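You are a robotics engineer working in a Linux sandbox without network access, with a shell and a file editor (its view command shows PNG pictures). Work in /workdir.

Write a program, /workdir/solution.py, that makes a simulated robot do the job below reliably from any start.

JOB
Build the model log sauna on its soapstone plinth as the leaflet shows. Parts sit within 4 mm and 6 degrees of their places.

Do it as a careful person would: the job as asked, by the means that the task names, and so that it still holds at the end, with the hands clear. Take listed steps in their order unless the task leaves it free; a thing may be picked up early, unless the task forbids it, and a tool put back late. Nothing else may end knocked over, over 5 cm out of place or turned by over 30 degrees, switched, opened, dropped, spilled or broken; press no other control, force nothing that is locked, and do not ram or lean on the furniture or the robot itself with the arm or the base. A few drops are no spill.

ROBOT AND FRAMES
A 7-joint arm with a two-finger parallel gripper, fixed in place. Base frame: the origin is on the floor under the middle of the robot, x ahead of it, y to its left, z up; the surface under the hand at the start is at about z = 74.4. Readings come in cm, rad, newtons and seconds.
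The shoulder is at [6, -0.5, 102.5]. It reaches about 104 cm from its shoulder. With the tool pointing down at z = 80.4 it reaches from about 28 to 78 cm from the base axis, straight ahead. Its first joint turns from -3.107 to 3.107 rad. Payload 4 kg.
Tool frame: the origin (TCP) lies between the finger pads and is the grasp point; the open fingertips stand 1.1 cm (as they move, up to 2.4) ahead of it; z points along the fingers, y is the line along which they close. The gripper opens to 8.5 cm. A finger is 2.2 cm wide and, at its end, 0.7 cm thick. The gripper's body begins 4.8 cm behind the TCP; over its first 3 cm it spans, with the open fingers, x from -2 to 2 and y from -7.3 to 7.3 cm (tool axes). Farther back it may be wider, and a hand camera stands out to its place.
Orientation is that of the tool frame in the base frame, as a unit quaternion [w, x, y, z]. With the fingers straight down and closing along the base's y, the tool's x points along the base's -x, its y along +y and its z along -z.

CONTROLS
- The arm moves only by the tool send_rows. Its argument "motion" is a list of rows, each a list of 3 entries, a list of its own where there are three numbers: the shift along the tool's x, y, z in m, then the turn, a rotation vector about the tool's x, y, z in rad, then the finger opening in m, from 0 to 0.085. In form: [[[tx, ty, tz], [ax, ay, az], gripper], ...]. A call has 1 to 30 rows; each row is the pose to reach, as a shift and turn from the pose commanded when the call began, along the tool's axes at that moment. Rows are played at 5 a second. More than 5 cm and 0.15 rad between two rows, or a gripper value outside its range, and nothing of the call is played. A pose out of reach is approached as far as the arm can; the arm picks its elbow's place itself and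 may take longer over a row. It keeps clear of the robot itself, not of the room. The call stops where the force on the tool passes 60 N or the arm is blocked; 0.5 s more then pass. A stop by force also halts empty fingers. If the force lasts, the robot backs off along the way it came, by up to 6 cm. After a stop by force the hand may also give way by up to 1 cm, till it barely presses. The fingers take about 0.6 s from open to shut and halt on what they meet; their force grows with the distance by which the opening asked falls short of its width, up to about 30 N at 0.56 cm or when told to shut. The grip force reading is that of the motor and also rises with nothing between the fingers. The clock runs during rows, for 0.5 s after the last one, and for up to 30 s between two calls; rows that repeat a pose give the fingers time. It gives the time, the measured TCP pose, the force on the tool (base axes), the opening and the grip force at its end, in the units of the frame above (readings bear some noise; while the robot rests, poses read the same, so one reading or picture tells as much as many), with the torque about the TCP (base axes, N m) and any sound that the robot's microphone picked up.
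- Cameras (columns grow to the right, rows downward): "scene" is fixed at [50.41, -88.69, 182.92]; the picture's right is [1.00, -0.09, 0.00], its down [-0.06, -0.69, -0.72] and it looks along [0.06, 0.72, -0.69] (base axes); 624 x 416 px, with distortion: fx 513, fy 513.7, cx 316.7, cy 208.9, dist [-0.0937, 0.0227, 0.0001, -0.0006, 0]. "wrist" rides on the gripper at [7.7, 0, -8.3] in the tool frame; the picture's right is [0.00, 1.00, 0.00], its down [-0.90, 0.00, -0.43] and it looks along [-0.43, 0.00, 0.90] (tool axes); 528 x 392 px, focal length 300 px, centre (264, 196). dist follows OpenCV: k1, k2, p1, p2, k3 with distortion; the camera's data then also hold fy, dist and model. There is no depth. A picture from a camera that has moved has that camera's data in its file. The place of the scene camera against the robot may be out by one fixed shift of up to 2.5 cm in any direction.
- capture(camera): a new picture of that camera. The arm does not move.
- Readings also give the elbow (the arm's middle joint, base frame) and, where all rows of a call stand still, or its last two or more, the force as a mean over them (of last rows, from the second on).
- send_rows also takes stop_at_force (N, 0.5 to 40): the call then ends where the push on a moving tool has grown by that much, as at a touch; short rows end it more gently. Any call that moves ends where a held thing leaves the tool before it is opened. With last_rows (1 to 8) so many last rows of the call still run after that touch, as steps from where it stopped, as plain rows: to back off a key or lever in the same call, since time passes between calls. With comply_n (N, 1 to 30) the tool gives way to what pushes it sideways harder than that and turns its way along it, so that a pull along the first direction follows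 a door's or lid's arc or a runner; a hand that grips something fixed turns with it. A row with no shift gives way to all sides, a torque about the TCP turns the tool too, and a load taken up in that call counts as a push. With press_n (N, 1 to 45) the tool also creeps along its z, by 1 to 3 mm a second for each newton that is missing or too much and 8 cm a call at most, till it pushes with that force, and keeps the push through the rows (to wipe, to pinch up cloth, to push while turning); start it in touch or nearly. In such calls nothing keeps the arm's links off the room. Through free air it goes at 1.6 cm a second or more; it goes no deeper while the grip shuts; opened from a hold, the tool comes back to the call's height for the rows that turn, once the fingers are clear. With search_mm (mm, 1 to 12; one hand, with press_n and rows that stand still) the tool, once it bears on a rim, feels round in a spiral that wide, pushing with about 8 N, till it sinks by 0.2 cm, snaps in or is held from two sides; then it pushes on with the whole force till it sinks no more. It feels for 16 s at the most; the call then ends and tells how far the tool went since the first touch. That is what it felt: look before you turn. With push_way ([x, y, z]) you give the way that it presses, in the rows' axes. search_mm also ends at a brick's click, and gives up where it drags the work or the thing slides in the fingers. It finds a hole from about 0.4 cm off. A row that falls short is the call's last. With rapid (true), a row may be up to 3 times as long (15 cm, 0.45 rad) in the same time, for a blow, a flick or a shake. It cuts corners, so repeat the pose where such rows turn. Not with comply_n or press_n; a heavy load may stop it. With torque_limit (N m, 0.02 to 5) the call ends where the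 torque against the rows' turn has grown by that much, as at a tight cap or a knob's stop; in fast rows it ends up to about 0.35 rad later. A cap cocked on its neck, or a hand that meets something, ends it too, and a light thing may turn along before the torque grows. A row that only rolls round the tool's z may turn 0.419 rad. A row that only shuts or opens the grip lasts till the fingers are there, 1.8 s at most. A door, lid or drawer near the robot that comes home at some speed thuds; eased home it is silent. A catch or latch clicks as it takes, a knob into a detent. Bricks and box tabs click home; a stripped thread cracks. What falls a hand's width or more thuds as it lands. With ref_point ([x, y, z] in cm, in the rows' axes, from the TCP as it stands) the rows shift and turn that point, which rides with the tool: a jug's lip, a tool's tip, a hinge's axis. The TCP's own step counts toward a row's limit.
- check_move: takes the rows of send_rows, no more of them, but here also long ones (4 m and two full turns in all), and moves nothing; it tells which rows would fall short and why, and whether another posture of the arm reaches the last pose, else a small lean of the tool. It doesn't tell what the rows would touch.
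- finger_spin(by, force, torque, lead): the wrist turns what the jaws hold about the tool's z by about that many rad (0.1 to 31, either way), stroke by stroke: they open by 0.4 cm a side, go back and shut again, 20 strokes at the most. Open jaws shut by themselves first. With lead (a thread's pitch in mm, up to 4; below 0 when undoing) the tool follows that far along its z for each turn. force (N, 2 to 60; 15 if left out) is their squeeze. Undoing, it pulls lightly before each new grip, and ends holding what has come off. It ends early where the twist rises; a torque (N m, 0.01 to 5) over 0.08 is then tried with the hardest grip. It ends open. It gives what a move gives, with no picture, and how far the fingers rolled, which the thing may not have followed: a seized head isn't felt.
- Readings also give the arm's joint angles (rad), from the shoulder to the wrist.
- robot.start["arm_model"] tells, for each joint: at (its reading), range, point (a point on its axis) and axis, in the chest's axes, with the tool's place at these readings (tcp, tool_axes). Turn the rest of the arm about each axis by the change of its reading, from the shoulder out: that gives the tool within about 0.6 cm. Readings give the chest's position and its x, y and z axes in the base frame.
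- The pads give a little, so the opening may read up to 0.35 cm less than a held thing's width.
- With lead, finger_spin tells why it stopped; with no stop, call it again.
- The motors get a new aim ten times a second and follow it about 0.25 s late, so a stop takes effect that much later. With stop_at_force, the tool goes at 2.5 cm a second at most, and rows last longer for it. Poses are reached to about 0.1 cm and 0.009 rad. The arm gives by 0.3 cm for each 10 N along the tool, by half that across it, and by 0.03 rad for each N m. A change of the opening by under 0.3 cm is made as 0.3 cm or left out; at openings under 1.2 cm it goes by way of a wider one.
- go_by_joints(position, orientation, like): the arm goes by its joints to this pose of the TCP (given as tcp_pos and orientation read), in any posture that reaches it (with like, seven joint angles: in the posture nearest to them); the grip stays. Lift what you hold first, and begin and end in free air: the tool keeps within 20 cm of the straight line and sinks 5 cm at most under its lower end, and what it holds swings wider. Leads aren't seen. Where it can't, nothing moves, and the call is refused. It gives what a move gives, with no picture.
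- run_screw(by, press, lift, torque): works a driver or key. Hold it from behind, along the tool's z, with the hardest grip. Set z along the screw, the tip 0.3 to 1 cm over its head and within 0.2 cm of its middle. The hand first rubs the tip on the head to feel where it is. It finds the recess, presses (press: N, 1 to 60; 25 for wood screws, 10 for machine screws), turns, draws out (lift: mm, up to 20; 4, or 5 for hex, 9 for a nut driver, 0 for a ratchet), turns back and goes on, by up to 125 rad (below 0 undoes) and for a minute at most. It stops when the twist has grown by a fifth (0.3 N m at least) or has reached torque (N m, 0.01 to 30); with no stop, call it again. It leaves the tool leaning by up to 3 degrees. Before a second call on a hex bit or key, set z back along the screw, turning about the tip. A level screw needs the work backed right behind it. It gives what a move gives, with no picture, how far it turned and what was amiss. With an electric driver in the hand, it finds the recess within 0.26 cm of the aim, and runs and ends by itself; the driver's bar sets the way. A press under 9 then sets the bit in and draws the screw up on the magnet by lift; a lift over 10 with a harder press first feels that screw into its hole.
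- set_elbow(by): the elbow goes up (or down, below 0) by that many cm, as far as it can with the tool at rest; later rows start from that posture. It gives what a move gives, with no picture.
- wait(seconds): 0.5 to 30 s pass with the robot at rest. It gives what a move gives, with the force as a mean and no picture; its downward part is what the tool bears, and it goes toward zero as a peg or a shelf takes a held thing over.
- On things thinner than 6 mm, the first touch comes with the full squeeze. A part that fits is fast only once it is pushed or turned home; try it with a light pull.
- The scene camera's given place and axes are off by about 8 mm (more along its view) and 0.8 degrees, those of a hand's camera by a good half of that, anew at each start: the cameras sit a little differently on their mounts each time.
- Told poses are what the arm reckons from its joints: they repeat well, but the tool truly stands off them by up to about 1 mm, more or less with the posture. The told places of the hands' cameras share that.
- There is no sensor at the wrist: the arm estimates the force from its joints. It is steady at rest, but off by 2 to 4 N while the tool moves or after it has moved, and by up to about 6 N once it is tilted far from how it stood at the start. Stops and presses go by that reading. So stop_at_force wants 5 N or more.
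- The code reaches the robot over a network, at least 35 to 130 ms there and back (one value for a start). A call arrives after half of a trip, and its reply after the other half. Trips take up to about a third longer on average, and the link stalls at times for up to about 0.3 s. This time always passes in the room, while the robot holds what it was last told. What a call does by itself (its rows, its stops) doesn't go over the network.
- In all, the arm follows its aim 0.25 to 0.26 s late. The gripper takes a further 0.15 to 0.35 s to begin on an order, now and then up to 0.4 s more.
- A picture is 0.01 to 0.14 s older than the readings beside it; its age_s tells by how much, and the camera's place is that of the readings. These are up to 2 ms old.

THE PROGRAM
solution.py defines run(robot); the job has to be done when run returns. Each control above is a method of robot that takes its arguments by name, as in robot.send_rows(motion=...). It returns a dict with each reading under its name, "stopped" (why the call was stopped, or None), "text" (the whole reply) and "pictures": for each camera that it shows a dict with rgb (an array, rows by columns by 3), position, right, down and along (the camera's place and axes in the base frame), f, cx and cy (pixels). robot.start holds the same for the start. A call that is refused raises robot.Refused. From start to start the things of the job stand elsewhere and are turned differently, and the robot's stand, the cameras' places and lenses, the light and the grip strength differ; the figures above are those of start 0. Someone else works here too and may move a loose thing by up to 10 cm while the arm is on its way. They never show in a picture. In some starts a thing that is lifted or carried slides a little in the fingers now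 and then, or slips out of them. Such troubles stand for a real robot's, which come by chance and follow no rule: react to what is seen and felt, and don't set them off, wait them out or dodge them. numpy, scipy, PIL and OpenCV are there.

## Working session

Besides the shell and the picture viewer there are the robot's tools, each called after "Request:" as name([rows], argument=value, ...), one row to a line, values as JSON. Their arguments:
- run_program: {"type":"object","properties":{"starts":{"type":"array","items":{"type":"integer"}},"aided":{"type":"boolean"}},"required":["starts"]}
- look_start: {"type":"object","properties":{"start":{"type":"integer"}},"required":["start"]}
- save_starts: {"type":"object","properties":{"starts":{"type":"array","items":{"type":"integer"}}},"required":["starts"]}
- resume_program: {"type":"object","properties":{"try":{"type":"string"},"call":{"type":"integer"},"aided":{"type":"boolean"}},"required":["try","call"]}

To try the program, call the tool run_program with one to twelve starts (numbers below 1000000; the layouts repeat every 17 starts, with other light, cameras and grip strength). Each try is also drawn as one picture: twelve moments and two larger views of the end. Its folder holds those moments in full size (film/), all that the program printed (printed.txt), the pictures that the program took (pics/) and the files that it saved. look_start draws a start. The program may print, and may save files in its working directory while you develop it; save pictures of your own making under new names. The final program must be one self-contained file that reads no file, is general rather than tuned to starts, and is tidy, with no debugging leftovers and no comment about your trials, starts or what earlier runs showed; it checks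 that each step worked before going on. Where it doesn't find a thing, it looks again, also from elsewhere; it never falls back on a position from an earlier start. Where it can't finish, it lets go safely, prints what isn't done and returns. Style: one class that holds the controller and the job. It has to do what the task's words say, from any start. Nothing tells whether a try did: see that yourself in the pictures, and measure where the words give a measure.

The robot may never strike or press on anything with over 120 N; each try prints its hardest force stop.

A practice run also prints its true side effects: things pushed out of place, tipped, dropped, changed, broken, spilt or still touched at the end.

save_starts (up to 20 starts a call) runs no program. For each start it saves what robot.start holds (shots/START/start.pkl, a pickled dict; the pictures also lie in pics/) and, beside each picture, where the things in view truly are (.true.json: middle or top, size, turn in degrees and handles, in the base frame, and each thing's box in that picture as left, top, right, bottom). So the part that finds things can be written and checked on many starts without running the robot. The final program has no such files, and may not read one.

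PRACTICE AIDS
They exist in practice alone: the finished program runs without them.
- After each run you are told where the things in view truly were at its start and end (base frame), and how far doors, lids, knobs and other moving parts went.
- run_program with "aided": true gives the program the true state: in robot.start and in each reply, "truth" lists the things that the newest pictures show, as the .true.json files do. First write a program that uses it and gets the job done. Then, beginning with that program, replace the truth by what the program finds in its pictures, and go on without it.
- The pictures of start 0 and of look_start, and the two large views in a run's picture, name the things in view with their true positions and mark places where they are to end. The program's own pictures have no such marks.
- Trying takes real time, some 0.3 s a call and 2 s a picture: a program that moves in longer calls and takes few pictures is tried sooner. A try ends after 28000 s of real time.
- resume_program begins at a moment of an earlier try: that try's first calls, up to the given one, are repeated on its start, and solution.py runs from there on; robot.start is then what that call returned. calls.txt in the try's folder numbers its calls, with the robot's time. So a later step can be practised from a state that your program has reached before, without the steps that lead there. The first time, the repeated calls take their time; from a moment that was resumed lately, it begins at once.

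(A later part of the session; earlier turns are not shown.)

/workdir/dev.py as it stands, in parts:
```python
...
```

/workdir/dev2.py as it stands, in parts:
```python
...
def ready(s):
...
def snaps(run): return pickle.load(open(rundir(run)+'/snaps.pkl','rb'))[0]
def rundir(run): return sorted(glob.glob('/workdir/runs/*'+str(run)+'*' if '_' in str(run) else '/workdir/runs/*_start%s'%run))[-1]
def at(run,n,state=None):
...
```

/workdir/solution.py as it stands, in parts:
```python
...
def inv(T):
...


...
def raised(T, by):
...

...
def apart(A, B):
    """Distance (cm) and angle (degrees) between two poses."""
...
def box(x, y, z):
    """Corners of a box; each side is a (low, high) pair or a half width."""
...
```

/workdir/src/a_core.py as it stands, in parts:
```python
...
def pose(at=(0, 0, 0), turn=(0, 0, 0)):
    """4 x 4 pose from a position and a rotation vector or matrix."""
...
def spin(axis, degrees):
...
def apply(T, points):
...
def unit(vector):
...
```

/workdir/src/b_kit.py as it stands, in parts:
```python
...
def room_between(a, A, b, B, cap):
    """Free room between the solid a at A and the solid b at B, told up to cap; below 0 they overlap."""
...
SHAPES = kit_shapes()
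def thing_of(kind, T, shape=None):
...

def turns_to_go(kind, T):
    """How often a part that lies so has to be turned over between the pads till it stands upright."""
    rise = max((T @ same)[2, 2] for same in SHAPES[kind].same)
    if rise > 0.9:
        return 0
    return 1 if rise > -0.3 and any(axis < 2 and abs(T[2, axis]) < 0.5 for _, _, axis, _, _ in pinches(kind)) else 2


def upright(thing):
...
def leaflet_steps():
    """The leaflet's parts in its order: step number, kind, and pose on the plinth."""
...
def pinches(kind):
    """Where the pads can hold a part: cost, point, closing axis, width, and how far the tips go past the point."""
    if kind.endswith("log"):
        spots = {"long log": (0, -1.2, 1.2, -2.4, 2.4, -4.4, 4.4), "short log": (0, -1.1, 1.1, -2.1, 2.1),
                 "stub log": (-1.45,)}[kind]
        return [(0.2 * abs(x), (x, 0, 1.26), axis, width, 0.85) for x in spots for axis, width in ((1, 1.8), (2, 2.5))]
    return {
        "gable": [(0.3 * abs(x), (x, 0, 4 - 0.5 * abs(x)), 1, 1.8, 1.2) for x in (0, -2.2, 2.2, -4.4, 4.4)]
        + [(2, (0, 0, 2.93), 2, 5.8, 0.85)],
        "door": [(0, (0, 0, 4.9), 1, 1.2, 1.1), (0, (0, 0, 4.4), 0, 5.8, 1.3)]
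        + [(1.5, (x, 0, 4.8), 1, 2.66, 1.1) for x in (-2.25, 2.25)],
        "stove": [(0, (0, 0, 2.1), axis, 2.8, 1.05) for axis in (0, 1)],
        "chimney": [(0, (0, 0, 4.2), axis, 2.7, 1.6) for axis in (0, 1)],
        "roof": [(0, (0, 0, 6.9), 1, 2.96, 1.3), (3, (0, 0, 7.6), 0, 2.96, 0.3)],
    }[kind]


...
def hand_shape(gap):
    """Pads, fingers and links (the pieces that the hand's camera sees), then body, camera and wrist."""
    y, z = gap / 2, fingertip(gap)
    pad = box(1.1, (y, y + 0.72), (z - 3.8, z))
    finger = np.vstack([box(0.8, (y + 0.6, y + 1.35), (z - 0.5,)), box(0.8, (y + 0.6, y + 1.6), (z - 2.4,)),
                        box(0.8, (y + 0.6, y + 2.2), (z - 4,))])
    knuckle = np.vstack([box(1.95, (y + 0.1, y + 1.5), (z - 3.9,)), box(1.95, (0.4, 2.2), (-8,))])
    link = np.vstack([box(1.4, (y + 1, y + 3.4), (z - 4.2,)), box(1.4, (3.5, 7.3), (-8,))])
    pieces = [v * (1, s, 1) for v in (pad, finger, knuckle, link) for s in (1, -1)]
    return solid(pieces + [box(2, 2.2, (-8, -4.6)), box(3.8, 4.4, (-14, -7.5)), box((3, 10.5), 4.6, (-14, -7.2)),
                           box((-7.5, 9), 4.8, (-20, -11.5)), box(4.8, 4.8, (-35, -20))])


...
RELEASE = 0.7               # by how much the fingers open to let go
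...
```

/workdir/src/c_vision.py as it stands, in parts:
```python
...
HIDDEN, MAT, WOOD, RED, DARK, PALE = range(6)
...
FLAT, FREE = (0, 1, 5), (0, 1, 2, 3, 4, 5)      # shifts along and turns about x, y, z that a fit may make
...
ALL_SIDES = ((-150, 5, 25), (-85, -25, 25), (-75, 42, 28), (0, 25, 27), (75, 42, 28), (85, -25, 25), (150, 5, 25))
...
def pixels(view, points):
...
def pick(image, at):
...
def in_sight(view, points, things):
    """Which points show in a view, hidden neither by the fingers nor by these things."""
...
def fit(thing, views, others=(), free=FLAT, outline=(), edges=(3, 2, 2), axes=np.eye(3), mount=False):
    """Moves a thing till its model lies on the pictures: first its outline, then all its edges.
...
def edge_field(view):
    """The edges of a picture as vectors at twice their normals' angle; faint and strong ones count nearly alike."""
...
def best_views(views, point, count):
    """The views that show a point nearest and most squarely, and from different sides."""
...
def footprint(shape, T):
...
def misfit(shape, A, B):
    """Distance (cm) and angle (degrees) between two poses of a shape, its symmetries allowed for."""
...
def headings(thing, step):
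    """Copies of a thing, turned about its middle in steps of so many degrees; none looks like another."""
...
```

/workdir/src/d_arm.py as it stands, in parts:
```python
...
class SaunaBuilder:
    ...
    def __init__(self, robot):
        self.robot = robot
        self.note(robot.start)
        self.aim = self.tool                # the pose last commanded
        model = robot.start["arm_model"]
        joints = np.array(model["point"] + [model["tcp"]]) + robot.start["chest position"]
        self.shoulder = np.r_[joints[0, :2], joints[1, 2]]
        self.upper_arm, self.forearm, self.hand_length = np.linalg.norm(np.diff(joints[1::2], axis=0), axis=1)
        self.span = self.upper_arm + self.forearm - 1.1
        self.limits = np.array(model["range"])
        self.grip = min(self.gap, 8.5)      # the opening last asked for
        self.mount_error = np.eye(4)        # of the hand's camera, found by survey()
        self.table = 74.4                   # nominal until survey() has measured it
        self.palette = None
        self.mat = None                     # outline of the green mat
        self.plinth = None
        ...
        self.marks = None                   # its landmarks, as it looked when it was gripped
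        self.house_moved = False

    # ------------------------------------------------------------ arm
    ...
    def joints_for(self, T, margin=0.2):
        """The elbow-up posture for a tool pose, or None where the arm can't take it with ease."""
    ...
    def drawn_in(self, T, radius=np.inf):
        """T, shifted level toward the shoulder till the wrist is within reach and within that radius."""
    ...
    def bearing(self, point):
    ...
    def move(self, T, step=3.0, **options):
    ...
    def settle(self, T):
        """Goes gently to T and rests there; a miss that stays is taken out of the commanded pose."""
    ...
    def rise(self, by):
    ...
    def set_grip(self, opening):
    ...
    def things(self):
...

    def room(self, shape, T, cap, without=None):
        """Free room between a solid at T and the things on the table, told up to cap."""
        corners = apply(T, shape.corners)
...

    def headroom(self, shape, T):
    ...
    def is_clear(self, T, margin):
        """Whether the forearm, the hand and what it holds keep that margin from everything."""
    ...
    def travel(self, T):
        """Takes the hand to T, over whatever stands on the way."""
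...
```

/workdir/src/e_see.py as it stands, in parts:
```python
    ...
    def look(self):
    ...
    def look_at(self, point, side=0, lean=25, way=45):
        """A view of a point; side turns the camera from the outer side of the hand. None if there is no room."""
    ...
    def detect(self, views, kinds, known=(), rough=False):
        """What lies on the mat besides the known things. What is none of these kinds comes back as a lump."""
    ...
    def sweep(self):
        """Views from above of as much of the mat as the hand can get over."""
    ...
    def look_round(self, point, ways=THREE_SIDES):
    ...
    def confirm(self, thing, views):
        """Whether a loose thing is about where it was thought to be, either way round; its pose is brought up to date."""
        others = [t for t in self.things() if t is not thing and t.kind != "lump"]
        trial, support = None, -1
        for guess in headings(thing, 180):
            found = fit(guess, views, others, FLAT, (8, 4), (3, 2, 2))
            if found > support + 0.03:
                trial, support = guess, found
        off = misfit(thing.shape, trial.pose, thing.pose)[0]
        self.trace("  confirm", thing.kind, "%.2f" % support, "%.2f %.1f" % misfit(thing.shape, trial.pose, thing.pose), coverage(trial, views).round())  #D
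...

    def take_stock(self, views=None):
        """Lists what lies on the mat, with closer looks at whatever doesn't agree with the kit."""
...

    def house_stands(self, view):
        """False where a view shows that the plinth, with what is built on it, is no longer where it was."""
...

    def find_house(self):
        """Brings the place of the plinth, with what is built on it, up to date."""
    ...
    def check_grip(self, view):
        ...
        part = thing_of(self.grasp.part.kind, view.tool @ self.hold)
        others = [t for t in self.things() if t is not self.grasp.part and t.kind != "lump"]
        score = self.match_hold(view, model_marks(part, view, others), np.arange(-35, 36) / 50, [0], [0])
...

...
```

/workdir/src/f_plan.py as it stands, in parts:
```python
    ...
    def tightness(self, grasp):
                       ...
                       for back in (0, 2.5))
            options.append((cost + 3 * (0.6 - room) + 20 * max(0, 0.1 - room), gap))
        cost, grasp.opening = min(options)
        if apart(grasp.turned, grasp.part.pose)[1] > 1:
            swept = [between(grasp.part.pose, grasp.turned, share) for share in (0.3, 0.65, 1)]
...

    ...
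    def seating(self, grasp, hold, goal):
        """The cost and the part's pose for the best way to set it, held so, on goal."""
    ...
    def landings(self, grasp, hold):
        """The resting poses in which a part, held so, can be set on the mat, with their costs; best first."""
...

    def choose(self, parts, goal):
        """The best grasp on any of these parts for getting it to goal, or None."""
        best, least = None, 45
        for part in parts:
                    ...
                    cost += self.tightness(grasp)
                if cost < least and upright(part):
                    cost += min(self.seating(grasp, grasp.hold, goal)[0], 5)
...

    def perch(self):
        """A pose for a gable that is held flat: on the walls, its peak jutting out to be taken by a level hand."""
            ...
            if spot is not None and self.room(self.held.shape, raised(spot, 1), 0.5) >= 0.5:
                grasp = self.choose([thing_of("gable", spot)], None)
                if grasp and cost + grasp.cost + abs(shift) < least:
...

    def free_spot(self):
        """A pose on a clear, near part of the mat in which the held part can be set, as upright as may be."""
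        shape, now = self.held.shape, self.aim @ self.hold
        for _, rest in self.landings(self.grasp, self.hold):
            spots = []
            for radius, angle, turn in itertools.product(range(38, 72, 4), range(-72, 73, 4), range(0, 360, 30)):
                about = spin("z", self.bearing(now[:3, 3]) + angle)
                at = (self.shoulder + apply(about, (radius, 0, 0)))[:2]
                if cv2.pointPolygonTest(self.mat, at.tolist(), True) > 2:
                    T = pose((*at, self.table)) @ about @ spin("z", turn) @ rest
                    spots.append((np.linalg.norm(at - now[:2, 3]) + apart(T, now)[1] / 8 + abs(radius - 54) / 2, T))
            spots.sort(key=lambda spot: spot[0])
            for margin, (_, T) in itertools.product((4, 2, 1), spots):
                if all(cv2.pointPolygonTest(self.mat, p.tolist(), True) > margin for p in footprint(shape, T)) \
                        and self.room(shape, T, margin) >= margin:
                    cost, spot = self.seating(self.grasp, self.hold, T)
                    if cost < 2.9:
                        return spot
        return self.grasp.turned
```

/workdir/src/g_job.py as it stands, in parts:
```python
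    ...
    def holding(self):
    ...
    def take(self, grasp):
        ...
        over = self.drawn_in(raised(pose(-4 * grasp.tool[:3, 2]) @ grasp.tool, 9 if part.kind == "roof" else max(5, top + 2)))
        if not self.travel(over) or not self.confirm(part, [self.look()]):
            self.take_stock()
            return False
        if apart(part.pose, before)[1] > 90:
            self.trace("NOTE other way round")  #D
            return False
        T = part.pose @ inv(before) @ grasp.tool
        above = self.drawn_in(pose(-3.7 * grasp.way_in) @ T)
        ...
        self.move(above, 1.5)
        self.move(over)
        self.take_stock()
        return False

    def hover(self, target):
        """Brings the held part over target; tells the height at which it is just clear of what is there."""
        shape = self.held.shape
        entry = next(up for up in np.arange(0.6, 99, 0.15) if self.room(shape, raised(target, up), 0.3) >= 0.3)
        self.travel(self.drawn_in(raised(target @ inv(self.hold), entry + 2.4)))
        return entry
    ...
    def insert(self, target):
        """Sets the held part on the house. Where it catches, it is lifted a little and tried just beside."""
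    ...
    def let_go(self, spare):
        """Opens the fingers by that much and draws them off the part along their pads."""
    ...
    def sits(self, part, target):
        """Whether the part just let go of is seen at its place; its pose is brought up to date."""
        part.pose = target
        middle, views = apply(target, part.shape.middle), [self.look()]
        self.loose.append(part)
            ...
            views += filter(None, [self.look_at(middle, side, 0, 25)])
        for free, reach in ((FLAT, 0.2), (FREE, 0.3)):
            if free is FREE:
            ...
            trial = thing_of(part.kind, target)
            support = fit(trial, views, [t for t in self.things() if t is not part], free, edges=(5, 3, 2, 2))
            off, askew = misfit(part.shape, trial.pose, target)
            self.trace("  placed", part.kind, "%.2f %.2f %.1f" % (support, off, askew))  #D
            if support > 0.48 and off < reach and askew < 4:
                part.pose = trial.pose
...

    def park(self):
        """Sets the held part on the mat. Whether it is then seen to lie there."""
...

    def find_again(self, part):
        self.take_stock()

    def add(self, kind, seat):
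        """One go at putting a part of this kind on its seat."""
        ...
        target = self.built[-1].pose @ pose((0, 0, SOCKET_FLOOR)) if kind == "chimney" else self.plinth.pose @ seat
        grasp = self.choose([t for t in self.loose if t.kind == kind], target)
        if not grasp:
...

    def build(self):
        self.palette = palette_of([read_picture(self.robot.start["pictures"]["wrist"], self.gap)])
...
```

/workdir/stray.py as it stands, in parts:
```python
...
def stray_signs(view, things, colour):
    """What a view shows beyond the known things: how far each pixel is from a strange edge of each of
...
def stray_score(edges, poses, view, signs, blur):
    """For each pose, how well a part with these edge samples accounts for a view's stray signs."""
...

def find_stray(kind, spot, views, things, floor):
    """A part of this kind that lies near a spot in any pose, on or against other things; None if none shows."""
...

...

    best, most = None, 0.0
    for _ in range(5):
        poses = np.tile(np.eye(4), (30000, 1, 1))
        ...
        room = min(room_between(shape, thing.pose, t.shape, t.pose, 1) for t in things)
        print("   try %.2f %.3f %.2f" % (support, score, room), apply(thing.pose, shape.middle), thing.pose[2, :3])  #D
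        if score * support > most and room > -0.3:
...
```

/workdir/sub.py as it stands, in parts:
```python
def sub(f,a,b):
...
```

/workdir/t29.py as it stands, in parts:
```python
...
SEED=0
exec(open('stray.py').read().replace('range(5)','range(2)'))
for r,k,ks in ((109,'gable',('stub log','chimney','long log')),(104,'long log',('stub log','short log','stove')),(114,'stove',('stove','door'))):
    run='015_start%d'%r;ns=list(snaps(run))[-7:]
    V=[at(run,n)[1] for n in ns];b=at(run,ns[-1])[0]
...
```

```bash
cd /workdir && cat > t30.py <<'E'
from dev2 import *
SEED=0
exec(open('stray.py').read().replace('range(5)','range(1)').replace('print("   try','("   try'))
g=lambda *a: np.array(list(itertools.product(*a)))
BADGES={'stove':(g((-.8,-.55,-.3,.3,.55,.8),(-.8,-.55,-.3,.3,.55,.8),[3.8]),[PALE]),'door':(g(np.linspace(-.4,.4,4),(-.61,.61),np.linspace(4.25,5,4)),[MAT,DARK])}
def ev(t,V,T):
    out=[]
    for f in (0,180):
        P=t.pose@pose(t.shape.middle)@spin('x',f)@pose(-t.shape.middle);pts=apply(P,BADGES[t.kind][0])
        A=[pixels(v,pts[in_sight(v,pts,T)]) for v in V]
        s=np.hstack([pick(np.linalg.norm(edge_field(v),axis=2),a) for v,a in zip(V,A)])
        l=np.hstack([pick(v.labels,a) for v,a in zip(V,A)])
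        out.append('%.2f %s'%(s.mean() if len(s) else 0,np.bincount(l,minlength=6)[1:].tolist()))
    return t.kind[0]+' '+' '.join(out)
for s in range(102,119,2):
    b,V,S=ready(s);b.loose=b.detect(V,['leaflet','roof','door','stove','chimney','gable'],[b.plinth]);T=[t for t in b.things() if t.kind!='lump']
    print(s,[ev(t,best_views(V,t.pose[:3,3],3),T) for t in T if t.kind in BADGES],flush=True)
for r,n,k in ((108,95,'stove'),(115,96,'stove'),(107,137,'stove'),(109,198,'door'),(113,203,'door')):
    run='015_start%d'%r;ns=[m for m in snaps(run) if m<n][-4:];V=[at(run,m)[1] for m in ns];b=at(run,[m for m in snaps(run) if m>=n][0])[0];T=b.things()
    print(r,[ev(t,V,T) for t in T if t.kind==k])
for r in (110,114):
    run='015_start%d'%r;ns=list(snaps(run))[-7:]
    V=[at(run,n)[1] for n in ns];b=at(run,ns[-1])[0]
    t=find_stray('stove',b.plinth.pose[:3,3]+(0,0,1),V,b.things(),b.table);print(r,ev(t,V,b.things()+[t]))
E
python3 t30.py
```

```text
102 ['d 0.21 [0, 0, 20, 12, 0] 0.23 [0, 0, 32, 0, 0]', 's 0.25 [0, 0, 0, 27, 45] 0.28 [4, 0, 0, 0, 0]']
104 ['d 0.33 [0, 0, 31, 17, 0] 0.16 [0, 0, 48, 0, 0]', 's 0.25 [0, 0, 0, 19, 89] 0.00 [0, 0, 0, 0, 0]']
106 ['d 0.25 [0, 0, 26, 22, 0] 0.31 [0, 2, 39, 5, 2]', 's 0.19 [0, 0, 0, 24, 72] 0.00 [0, 0, 0, 0, 0]']
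108 ['d 0.24 [0, 0, 6, 42, 0] 0.18 [0, 0, 38, 6, 0]', 's 0.13 [0, 0, 0, 9, 99] 0.00 [0, 0, 0, 0, 0]']
110 ['d 0.23 [0, 0, 18, 14, 0] 0.11 [0, 0, 36, 0, 0]', 's 0.24 [0, 0, 0, 22, 77] 0.00 [0, 0, 0, 0, 0]']
112 ['d 0.14 [0, 0, 32, 0, 0] 0.26 [0, 1, 23, 0, 2]', 's 0.20 [0, 0, 0, 13, 95] 0.00 [0, 0, 0, 0, 0]']
114 ['d 0.09 [15, 0, 16, 17, 0] 0.16 [0, 0, 42, 3, 0]', 's 0.10 [0, 0, 0, 4, 77] 0.00 [0, 0, 0, 0, 0]']
116 ['d 0.22 [0, 0, 15, 31, 1] 0.34 [0, 0, 14, 18, 8]', 's 0.31 [0, 0, 0, 21, 87] 0.00 [0, 0, 0, 0, 0]']
118 ['d 0.16 [2, 0, 27, 12, 0] 0.17 [0, 0, 48, 0, 0]', 's 0.22 [0, 0, 0, 7, 79] 0.00 [0, 0, 0, 0, 0]']
108 ['s 0.28 [1, 0, 0, 113, 0] 0.19 [114, 0, 0, 12, 0]']
115 ['s 0.23 [126, 0, 0, 0, 0] 0.37 [0, 0, 0, 71, 37]']
107 ['s 0.19 [0, 0, 0, 97, 20] 0.24 [111, 0, 0, 3, 0]']
109 ['d 0.00 [0, 0, 0, 0, 0] 0.00 [0, 0, 0, 0, 0]']
113 ['d 0.08 [0, 0, 0, 64, 0] 0.15 [0, 0, 64, 0, 0]']
110 s 0.28 [0, 0, 45, 168, 13] 0.33 [0, 0, 0, 80, 111]
114 s 0.34 [0, 0, 0, 181, 46] 0.31 [0, 0, 0, 204, 36]
```

```bash
cd /workdir && python3 - <<'E'
s=open('t30.py').read()
a=s.index("BADGES=");z=s.index("for s in range(102")
s=s[:a]+'''BADGES={'stove':g(np.linspace(-.7,.7,5),np.linspace(-.7,.7,5),[3.3]),'door':g(np.linspace(-.4,.4,4),(-.61,.61),np.linspace(4.25,5,4))}
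def ev(t,V,T):
    out=[]
    for f in (0,180):
        P=t.pose@pose(t.shape.middle)@spin('x',f)@pose(-t.shape.middle);pts=apply(P,BADGES[t.kind]);o=[]
        for v in V:
            a=pixels(v,pts[in_sight(v,pts,T)]);face=abs(unit(v.camera[:3,3]-pts[0])@P[:3,2 if t.kind=='stove' else 1])
            if len(a)>8 and face>.3:
                o.append('%.2f'%(pick(np.linalg.norm(edge_field(v),axis=2),a).mean() if t.kind=='stove' else np.isin(pick(v.labels,a),(MAT,DARK)).mean()))
        out.append(' '.join(o))
    return t.kind[0]+' '+' | '.join(out)
'''+s[z:].replace('119,2','119').replace('109,198','109,197').replace("b=at(run,[m for m in snaps(run) if m>=n][0])[0]","b=at(run,ns[-1])[0]")
open('t30.py','w').write(s)
E
python3 t30.py
```

```text
102 ['d 0.75 | 0.00', 's 0.38 0.41 | ']
103 ['d  | 0.00', 's 0.34 0.37 0.25 | ']
104 ['d 0.00 0.44 | 0.00 0.00 0.00', 's 0.16 0.38 0.33 | ']
105 ['d 1.00 | 0.00', 's 0.41 0.31 | ']
106 ['d 0.88 | 0.00', 's 0.40 0.32 0.21 | ']
107 ['d 0.81 | 0.00', 's 0.23 0.28 0.18 | ']
108 ['d 1.00 | 0.00', 's 0.21 0.36 0.32 | ']
109 ['d 1.00 | 0.00', 's 0.38 0.39 0.37 | ']
110 ['d  | 0.00', 's 0.37 0.35 0.31 | ']
111 ['d 0.50 0.88 | 0.00 0.00', 's 0.15 0.19 0.38 | ']
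112 ['d  | ', 's 0.13 0.26 0.29 | ']
113 ['d 0.75 | 0.00', 's 0.28 0.40 0.29 | ']
114 ['d 1.00 1.00 | 0.00 0.00', 's 0.25 0.27 | ']
115 ['d 0.62 0.94 | 0.00 0.00', 's 0.30 0.40 0.37 | ']
116 ['d 0.75 | ', 's 0.24 0.32 0.36 | ']
117 ['d 0.62 0.50 | 0.00 0.00', 's 0.23 0.50 0.40 | ']
118 ['d 1.00 | 0.00', 's 0.35 0.33 0.36 | ']
108 ['s  | ']
115 ['s  | ']
107 ['s 0.25 | ']
109 ['d  | ']
113 ['d 1.00 1.00 1.00 1.00 | 0.00 0.00 0.00 0.00']
110 s 0.15 | 
114 s  | 0.07
```

```bash
cd /workdir && grep -n "def headings" -A 12 src/c_vision.py | tail -5; python3 - <<'E'
from sub import sub
s=open('stray.py').read()
a=s.index('def find_stray')
s=s[:a]+'''def find_stray(kind, low, high, views, things):
    """A part whose middle is between two corners and that lies anyhow on or against other things, or None."""
    def scores(poses, samples, blur):
        some = edges[dice.permutation(len(edges))[:samples]]
        return np.mean([stray_score(some, poses, view, sign, blur) for view, sign in zip(views, signs)], axis=0)

    def scattered(poses, count, shift):
        more = poses[np.arange(count) % len(poses)]
        moves = dice.normal(size=(count, 6)) * shift * dice.exponential(size=(count, 1))
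        more[:, :3, :3] = more[:, :3, :3] @ Rotation.from_rotvec(1.5 * moves[:, 3:] / levers).as_matrix()
        more[:, :3, 3] += moves[:, :3]
        return np.vstack([poses, more])

    shape, dice = SHAPES[kind], np.random.default_rng()
    signs = [stray_signs(view, things, shape.colour) for view in views]
    edges = shape.edges - np.r_[shape.middle, np.zeros(9)]
    levers = np.linalg.norm((shape.high - shape.middle) * (1 - np.eye(3)), axis=1)
    best, most = None, 0.04
    for _ in range(8):
        poses = np.tile(np.eye(4), (30000, 1, 1))
        poses[:, :3, :3] = Rotation.from_quat(dice.normal(size=(len(poses), 4))).as_matrix()
        poses[:, :3, 3] = dice.uniform(low, high, (len(poses), 3))
        for keep, shift in zip(np.geomspace(600, 10, 12).astype(int), np.geomspace(1.2, 0.1, 12)):
            poses = scattered(poses[np.argsort(-scores(poses, 48, 2 + 10 * shift))[:keep]], 800 + 8 * keep, shift)
        thing = thing_of(kind, poses[0] @ pose(-shape.middle))
        support = fit(thing, views, things, FREE, edges=(5, 3, 2, 2))
        merit = support * scores((thing.pose @ pose(shape.middle))[None], len(edges), 2)[0]
        thing.merit = merit, support  #D
        if support > 0.42 and merit > most and all(room_between(shape, thing.pose, t.shape, t.pose, 0) > -0.3 for t in things):
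            best, most = thing, merit
    return best


def top_sign(kind, T, views, things):
    """How plainly a stove's stones or a door's window show where they would with the part at T."""
    if kind == "stove":
        normal, grid = T[:3, 2], (np.linspace(-0.7, 0.7, 5), np.linspace(-0.7, 0.7, 5), [3.3])
    else:
        normal, grid = T[:3, 1], (np.linspace(-0.4, 0.4, 4), (-0.61, 0.61), np.linspace(4.25, 5, 4))
    points, signs = apply(T, list(itertools.product(*grid))), [[0.12] * 4]
    for view in views:
        if abs(unit(view.camera[:3, 3] - points[0]) @ normal) > 0.3:
            image = np.linalg.norm(edge_field(view), axis=2) if kind == "stove" else np.isin(view.labels, (MAT, DARK))
            signs.append(pick(image, pixels(view, points[in_sight(view, points, things)])))
    return np.hstack(signs).mean()
'''
open('src/c_vision.py','a').write(s)

sub('src/b_kit.py','box(3.8, 4.4, (-14, -7.5))','box(5.2, 4.6, (-14, -7.5))')
sub('src/b_kit.py','''        spots = {"long log": (0, -1.2, 1.2, -2.4, 2.4, -4.4, 4.4), "short log": (0, -1.1, 1.1, -2.1, 2.1),
                 "stub log": (-1.45,)}[kind]
        return [(0.2 * abs(x), (x, 0, 1.26), axis, width, 0.85) for x in spots for axis, width in ((1, 1.8), (2, 2.5))]''',
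'''        middles, ends = {"long log": ((0, -1.2, 1.2, -2.4, 2.4, -4.4, 4.4), (-8.7, 8.7)),
                         "short log": ((0, -1.1, 1.1, -2.1, 2.1), (-6.3, 6.3)), "stub log": ((-1.45,), (-2.9, 2.8))}[kind]
        spots = [(0.2 * abs(x), x) for x in middles] + [(4, x) for x in ends]
        return [(cost, (x, 0, 1.26), axis, width, 0.85) for cost, x in spots for axis, width in ((1, 1.8), (2, 2.5))]''')

sub('src/e_see.py','''        for guess in headings(thing, 180):
            found = fit(guess, views, others, FLAT, (8, 4), (3, 2, 2))
            if found > support + 0.03:
                trial, support = guess, found
''','''        for start, outline in itertools.product(headings(thing, 180), ((8, 4), ())):
            guess = thing_of(thing.kind, start.pose)
            found = fit(guess, views, others, FLAT, outline, (3, 2, 2))
            if found > support + 0.03:
                trial, support = guess, found
''')
s=open('src/e_see.py').read()
a=s.index('    def take_stock');z=s.index('    def house_stands')
s=s[:a]+'''    def take_stock(self, views=None, suspect=None):
        """Lists the loose things, with closer looks at whatever has changed or doesn't agree with the kit."""
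        def changed(thing):
            return not any(t.kind == thing.kind and misfit(t.shape, t.pose, thing.pose)[0] < 0.5 for t in before)

        views, before = views or self.sweep(), [t for t in self.loose if t is not suspect]
        due = Counter(kind for _, kind, _ in leaflet_steps()[len(self.built):])
        for sides in ((-50, 50), (0, 140), ()):
            self.loose = self.detect(views, [*due, "leaflet"], [self.plinth, *self.built])
            seen = Counter(t.kind for t in self.loose if t.kind != "leaflet")
            self.trace("stock", len(views), "miss", dict(due - seen), "extra", dict(seen - due), [(t.kind, t.pose[:3, 3], t.pose[2, :3]) for t in self.loose if t.kind == "lump" or not upright(t)])  #D
            doubtful = [t for t in self.loose if t.kind in seen - due and due - seen
                        or t.kind in due and (not upright(t) or suspect and changed(t))]
            if not doubtful:
                break
            for thing, side in itertools.product(doubtful[:7], sides):
                views += filter(None, [self.look_at(middle_of(thing), side, 5, 27)])
        self.hunt(due - seen, suspect or self.plinth)
        for thing in self.loose:
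            if thing.kind in ("stove", "door") and not upright(thing):
                self.find_top(thing)

    def hunt(self, missing, near):
        """Looks for missing parts in unexplained heaps, on the house and near a thing."""
        lumps = sorted((t for t in self.loose if t.kind == "lump"), key=lambda t: apart(t.pose, near.pose)[0])
        for place in lumps[:3] + [self.plinth] + [near] * (near is not self.plinth):
            if not missing:
                return
            top = max(apply(t.pose, t.shape.corners)[:, 2].max() for t in (self.plinth, *self.built))
            point = np.r_[place.pose[:2, 3], top - 1 if place is self.plinth else self.table + 2]
            views = self.look_round(point, ALL_SIDES)
            for kind in list(missing.elements()) if len(views) > 1 else []:
                part = find_stray(kind, np.r_[point[:2] - 13, self.table + 0.8], point + (13, 13, 4), views, self.known())
                self.trace("NOTE hunt", kind, place.kind, len(views), part and (middle_of(part), part.pose[2, :3], np.array(part.merit)))  #D
                if part and self.headroom(part.shape, part.pose) > -0.3:
                    missing -= Counter([kind])
                    self.loose = [part] + [t for t in self.loose if t.kind != "lump"
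                                           or room_between(t.shape, t.pose, part.shape, part.pose, 1) >= 1]

    def find_top(self, thing):
        """Tells which end of a toppled stove or door is its top."""
        side = np.degrees(np.arctan2(thing.pose[1, 2], thing.pose[0, 2])) - self.bearing(middle_of(thing))
        side += 90 * (thing.kind == "door")
        views = self.look_round(middle_of(thing), [(side + turn, -15, 23) for turn in (-20, 20, 160, 200)])
        ways = [thing.pose, thing.pose @ pose((0, 0, thing.shape.high[2])) @ spin("x", 180)]
        self.trace("NOTE top", np.array([top_sign(thing.kind, T, views, self.known()) for T in ways]))  #D
        thing.pose = max(ways, key=lambda T: top_sign(thing.kind, T, views, self.known()))

'''+s[z:]
s=s.replace('''others = [t for t in self.things() if t is not thing and t.kind != "lump"]
        trial''','''others = self.known(thing)
        trial''').replace('''others = [t for t in self.things() if t is not self.grasp.part and t.kind != "lump"]''','others = self.known(self.grasp.part)')
open('src/e_see.py','w').write(s)
sub('src/d_arm.py','''    def room(self, shape''','''    def known(self, without=None):
        return [t for t in self.things() if t.kind != "lump" and t is not without]

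    def room(self, shape''')
sub('src/d_arm.py','''        self.house_moved = False
''','''        self.misses = []                    # tool poses of grasps that came to nothing
        self.house_moved = False
''')
sub('src/b_kit.py','''def turns_to_go(''','''def middle_of(thing):
    return apply(thing.pose, thing.shape.middle)


def turns_to_go(''')

sub('src/f_plan.py','''            options.append((cost + 3 * (0.6 - room) + 20 * max(0, 0.1 - room), gap))
        cost, grasp.opening = min(options)
''','''            options.append((cost + 3 * (0.6 - room) + 20 * max(0, 0.1 - room) + 10 * (room < -0.05), gap, room))
        cost, grasp.opening, grasp.room = min(options)
        cost += 3 * sum(np.less(apart(grasp.tool, T), (1, 18)).all() for T in self.misses)
''')
sub('src/f_plan.py','''        """The best grasp on any of these parts for getting it to goal, or None."""
        best, least = None, 45''','''        """The best grasp on any of these parts for getting it to goal, or just elsewhere. None if there is none."""
        best, least = None, 50''')
sub('src/f_plan.py','def choose(self, parts, goal):','def choose(self, parts, goal=None):')
sub('src/f_plan.py','if cost < least and upright(part):','if cost < least and upright(part) and goal is not None:')
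sub('src/f_plan.py','self.choose([thing_of("gable", spot)], None)','self.choose([thing_of("gable", spot)])')
sub('src/f_plan.py','''    def perch(self):''','''    def astray(self, part):
        """Whether a part lies on or against something and not just on the mat."""
        return not any((np.abs(part.pose @ same - raised(rest, self.table))[2] < (0.06, 0.06, 0.06, 0.3)).all()
                       for rest, same in itertools.product(part.shape.rests, part.shape.same))

    def next_grasp(self, kind, goal):
        """A grasp on a part of this kind, on one that is astray first; or on a neighbour that bars the way to it."""
        parts = [t for t in self.loose if t.kind == kind]
        parts = [t for t in parts if self.astray(t)] or parts
        grasp = self.choose(parts, goal)
        if grasp and grasp.room > -0.05 and len(self.misses) % 4 < 3:
            return grasp
        clearing = self.choose([t for t in self.loose if t.kind not in ("lump", "leaflet") and t not in parts
                                and any(room_between(t.shape, t.pose, p.shape, p.pose, 2.5) < 2.5 for p in parts)])
        return clearing if clearing and clearing.room > -0.05 else grasp

    def perch(self):''')
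s=open('src/f_plan.py').read()
a=s.index('    def free_spot')
s=s[:a]+'''    def free_spot(self):
        """A pose on a clear, near part of the mat in which the held part can be set, as upright as may be.

        A part that has to be turned over again is laid so that the hand can lean to it from the side.
        """
        kind, shape, now = self.held.kind, self.held.shape, self.aim @ self.hold
        for _, rest in self.landings(self.grasp, self.hold):
            spots, turns = [], turns_to_go(kind, rest)
            axis = min([2] + [axis for _, _, axis, _, _ in pinches(kind) if abs(rest[2, axis]) < 0.5])
            for radius, angle, turn in itertools.product(range(38, 72, 4), range(-72, 73, 4), range(0, 360, 30)):
                about = spin("z", self.bearing(now[:3, 3]) + angle)
                at = (self.shoulder + apply(about, (radius, 0, 0)))[:2]
                inside = cv2.pointPolygonTest(self.mat, at.tolist(), True)
                if inside > 2:
                    T = pose((*at, self.table)) @ about @ spin("z", turn) @ rest
                    cost = np.linalg.norm(at - now[:2, 3]) + apart(T, now)[1] / 8 + abs(radius - 54) / 2
                    spots.append((cost + 2 * max(0, 14 - inside) + 40 * turns * (T[:3, axis] @ about[:3, 1]) ** 2, T))
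            spots.sort(key=lambda spot: spot[0])
            for margin, (_, T) in itertools.product((7, 4, 2, 1)[not turns:], spots):
                if all(cv2.pointPolygonTest(self.mat, p.tolist(), True) > margin for p in footprint(shape, T)) \\
                        and self.room(shape, T, margin) >= margin:
                    cost, spot = self.seating(self.grasp, self.hold, T)
                    if cost < 2.9:
                        return spot
        return self.grasp.turned
'''
open('src/f_plan.py','w').write(s)

sub('src/g_job.py','''[self.look()]):
            self.take_stock()
            return False
        if apart(part.pose, before)[1] > 90:
            self.trace("NOTE other way round")  #D
            return False
''','''[self.look()]):
            return self.missed(grasp)
        if apart(part.pose, before)[1] > 90:
            self.trace("NOTE other way round")  #D
            return False
''')
sub('src/g_job.py','''        self.move(over)
        self.take_stock()
        return False
''','''        self.move(over)
        return self.missed(grasp)

    def missed(self, grasp):
        self.trace("NOTE missed")  #D
        self.misses.append(grasp.tool)
        self.take_stock(suspect=grasp.part)
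        return False
''')
sub('src/g_job.py','''    def find_again(self, part):
        self.take_stock()

''','''    def count_in(self, part, target):
        """Books a part as built if it lies at its place."""
        if not np.less(misfit(part.shape, part.pose, target), (0.3, 4)).all():
            return False
        part.pose = part.pose if part.kind == "roof" else target
        self.loose.remove(part)
        self.built.append(part)
        self.misses = []
        return True

''')
s=open('src/g_job.py').read()
a=s.index('        grasp = self.choose([t for t in self.loose if t.kind == kind], target)');z=s.index('    def build')
s=s[:a]+'''        if any(self.count_in(t, target) for t in self.loose if t.kind == kind):
            self.trace("NOTE found at its place")  #D
            return True
        grasp = self.next_grasp(kind, target)
        if not grasp:
            self.take_stock()
        if not grasp or not self.take(grasp):
            return False
        part, self.house_moved = grasp.part, False
        square = part.kind == kind and grasp.cost < 2 and upright(part)
        goal = self.seating(grasp, self.hold, target)[1] if square else None
        if goal is not None and self.holding() and self.insert(goal):
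            self.let_go(RELEASE)
            if self.sits(part, goal):
                return self.count_in(part, goal)
        parked = self.holding() and self.park()
        if self.house_moved:
            self.trace("NOTE house moved")  #D
            self.find_house()
        if not parked:
            self.take_stock(suspect=part)
        return False

'''+s[z:]
s=s.replace('middle, views = apply(target, part.shape.middle), [self.look()]','middle, views = middle_of(part), [self.look()]')
s=s.replace('for free, reach in ((FLAT, 0.2), (FREE, 0.3)):','for free, least, reach in ((FLAT, 0.48, 0.2), (FREE, 0.42, 0.3)):').replace('if support > 0.48 and off < reach','if support > least and off < reach')
s=s.replace('[t for t in self.things() if t is not part], free','self.known(part), free')
open('src/g_job.py','w').write(s)
E
cat > expB.py <<'E'


def EXPERIMENT(b):
    rng = np.random.default_rng(int(np.asarray(b.robot.start["pictures"]["wrist"]["rgb"], np.int64).sum()))
    todo = sorted([int(rng.integers(2)), *rng.integers(2, 16, 2).tolist(), 16 + int(rng.integers(2)), 18 + int(rng.integers(2))])
    b.trace("NOTE todo", todo)
    take = b.take
    def gremlin(grasp):
        ok = take(grasp); n = len(b.built)
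        if ok and b.holding() and n in todo and upright(grasp.part) and grasp.cost < 2:
            todo.remove(n)
            mode = rng.choice(["tilt", "near", "house", "seat"], p=[.5, .1, .25, .15] if n in (0, 1, 16, 17, 19) else [.15, .35, .35, .15])
            seat = b.plinth.pose @ b.seat
            if mode == "seat":
                goal = b.seating(grasp, b.hold, seat)[1]
                if goal is None: return ok
                h = b.hover(goal); b.settle(raised(goal @ inv(b.hold), h * rng.uniform(0.9, 1.3)))
            else:
                for _ in range(50):
                    if mode == "tilt": D = grasp.tool @ spin("x", rng.choice([-1, 1]) * rng.uniform(25, 48) * (0.3 if n == 18 else 1))
                    else: D = (seat if mode == "house" else grasp.turned) @ pose((*rng.uniform(-3, 3, 2), 0)) @ spin("z", rng.uniform(-25, 25) + 180 * rng.integers(2)) @ inv(b.hold)
                    D = b.drawn_in(raised(D, 6), 68); D = raised(D, -6)
                    if b.joints_for(raised(D, 6)) is not None: break
                b.travel(raised(D, next(up for up in range(40) if b.is_clear(raised(D, up), 1.2))))
            g = b.grip; b.set_grip(grasp.width + (0.9 if mode == "tilt" else 0.4)); b.rise(5); b.set_grip(g)
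            b.trace("NOTE dropped", grasp.part.kind, n, mode)
        return ok
    add = b.add
    def add2(kind, seat):
        b.seat = seat
        if b.robot.n > 1500: raise SystemError("long")
        return add(kind, seat)
    b.take, b.add = gremlin, add2
    b.build()
E
./mk.sh dev expB.py; python3 -m pyflakes solution.py 2>&1 | head; cat t10.py | head -30
```

```text
298-    for turn in range(0, 360, step):
299-        T = middle @ spin("z", turn) @ inv(middle) @ thing.pose
300-        if all(misfit(thing.shape, T, other.pose)[1] > 1 for other in copies):
301-            copies.append(thing_of(thing.kind, T))
302-    return copies
1621 solution.py
python3.13: No module named pyflakes
from dev2 import *
D=pickle.load(open('det.pkl','rb'))
np.set_printoptions(precision=2)
for s in map(int,sys.argv[1:]):
    b,V,S=ready(s);b.loose=[thing_of(k,T) for k,T in D[s]];t0=time.time();b.verbose=len(sys.argv)==2;o=[]
    for st,k,seat in leaflet_steps():
        g=b.choose([t for t in b.loose if t.kind==k],b.plinth.pose@seat)
        if g is None: o.append(k[:2]+':NONE');b.built.append(thing_of(k,b.plinth.pose@seat));continue
        o.append('%s:%.1f/%.1f/%.1f'%(k[:2],g.cost,b.tightness(g),b.seating(g,g.hold,b.plinth.pose@seat)[0]))
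        b.loose.remove(g.part);g.part.pose=b.plinth.pose@seat;b.built.append(g.part)
    print(s,' '.join(o),'%.0fs'%(time.time()-t0))
```

```bash
cd /workdir && cat > t31.py <<'E'
from dev2 import *
np.set_printoptions(precision=2)
for r,k in ((109,'gable'),(104,'long log'),(113,'stub log'),(110,'stove'),(114,'stove')):
    run='015_start%d'%r;ns=list(snaps(run))
    lost=max(int(l.split()[0]) for l in open(rundir(run)+'/trace.txt') if 'LOST' in l)
    V=[at(run,n)[1] for n in ns if n>lost];b=at(run,ns[-1])[0]
    b.trace=lambda *a: print(*a) if a[0]!='stock' else 0
    b.sweep=lambda: V[:-7];b.look_at=lambda *a:None;b.look_round=lambda *a:V[-7:]
    t0=time.time();b.take_stock(suspect=thing_of(k,b.plinth.pose));t1=time.time()
    g=b.next_grasp(k,b.plinth.pose@leaflet_steps()[len(b.built)][2]);t2=time.time()
    if g:
        b.grasp,b.held,b.hold,b.aim=g,g.part,g.hold,raised(g.tool,5);b.loose.remove(g.part)
        s=b.perch() if k=='gable' and abs(b.hold[1,2])>.9 else b.free_spot();print('  room %.2f'%g.room,s[:3,3],s[2,:3])
    print(r,'%.0f %.0f %.0f'%(t1-t0,t2-t1,time.time()-t2))
E
python3 t31.py
```

```text
NOTE hunt gable lump 7 (array([50.32, 22.93, 76.52]), array([-0.  ,  0.89,  0.46]), array([0.37, 0.87]))
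choose gable [48.78 20.84 75.17] cost 2.75 24.75 6.7 [0.28 2.93 2.11] [ 0.06  0.51 -0.86]
choose gable [43.55 41.2  85.81] cost 0.50 5.50 3.4 [-0.69  0.    5.16] [ 0.85 -0.52 -0.  ]
choose gable [44.21 41.95 85.81] cost 0.50 5.50 3.4 [-0.69  0.    5.16] [ 0.85 -0.52 -0.  ]
choose gable [42.89 40.45 85.81] cost 0.50 5.50 3.4 [-0.69  0.    5.16] [ 0.85 -0.52 -0.  ]
  room 0.37 [43.55 41.2  85.81] [0. 1. 0.]
109 16 2 0
NOTE hunt long log plinth 7 (array([53.46, 27.44, 79.68]), array([0.34, 0.94, 0.04]), array([0.14, 0.69]))
choose long log [54.41 28.28 79.63] cost 1.49 15.83 4.1 [-0.85 -1.26  2.38] [-0.31  0.29 -0.91]
  room 0.30 [63.49 11.55 82.72] [1. 0. 0.]
104 13 1 1
NOTE hunt stub log plinth 7 (array([38.04, 41.22, 77.16]), array([-0.35,  0.94,  0.04]), array([0.12, 0.8 ]))
choose stub log [38.69 40.14 77.11] cost 4.50 28.20 3.4 [ 2.85 -1.26  2.06] [ 0.13  0.12 -0.98]
  room 0.06 [26.58 57.32 74.52] [0. 1. 0.]
113 34 2 1
NOTE hunt stove plinth 7 (array([58.72, 10.05, 77.17]), array([ 0.96,  0.27, -0.09]), array([0.21, 0.76]))
NOTE top [0.12 0.15]
choose stove [57.75  8.73 77.02] cost 0.00 14.14 4.4 [-2.09 -0.    1.51] [-0.22  0.15 -0.96]
  room 0.22 [75.3  10.02 75.39] [1. 0. 0.]
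110 19 0 2
NOTE hunt stove plinth 7 (array([44.49, 37.94, 76.53]), array([-0.02, -1.  , -0.01]), array([0.3 , 0.84]))
NOTE top [0.12 0.12]
choose stove [45.43 39.29 76.55] cost 0.00 13.48 4.4 [2.1  0.   1.29] [ 0.01 -0.01 -1.  ]
  room 0.44 [67.07 25.08 75.18] [ 0. -1.  0.]
114 18 0 1
```

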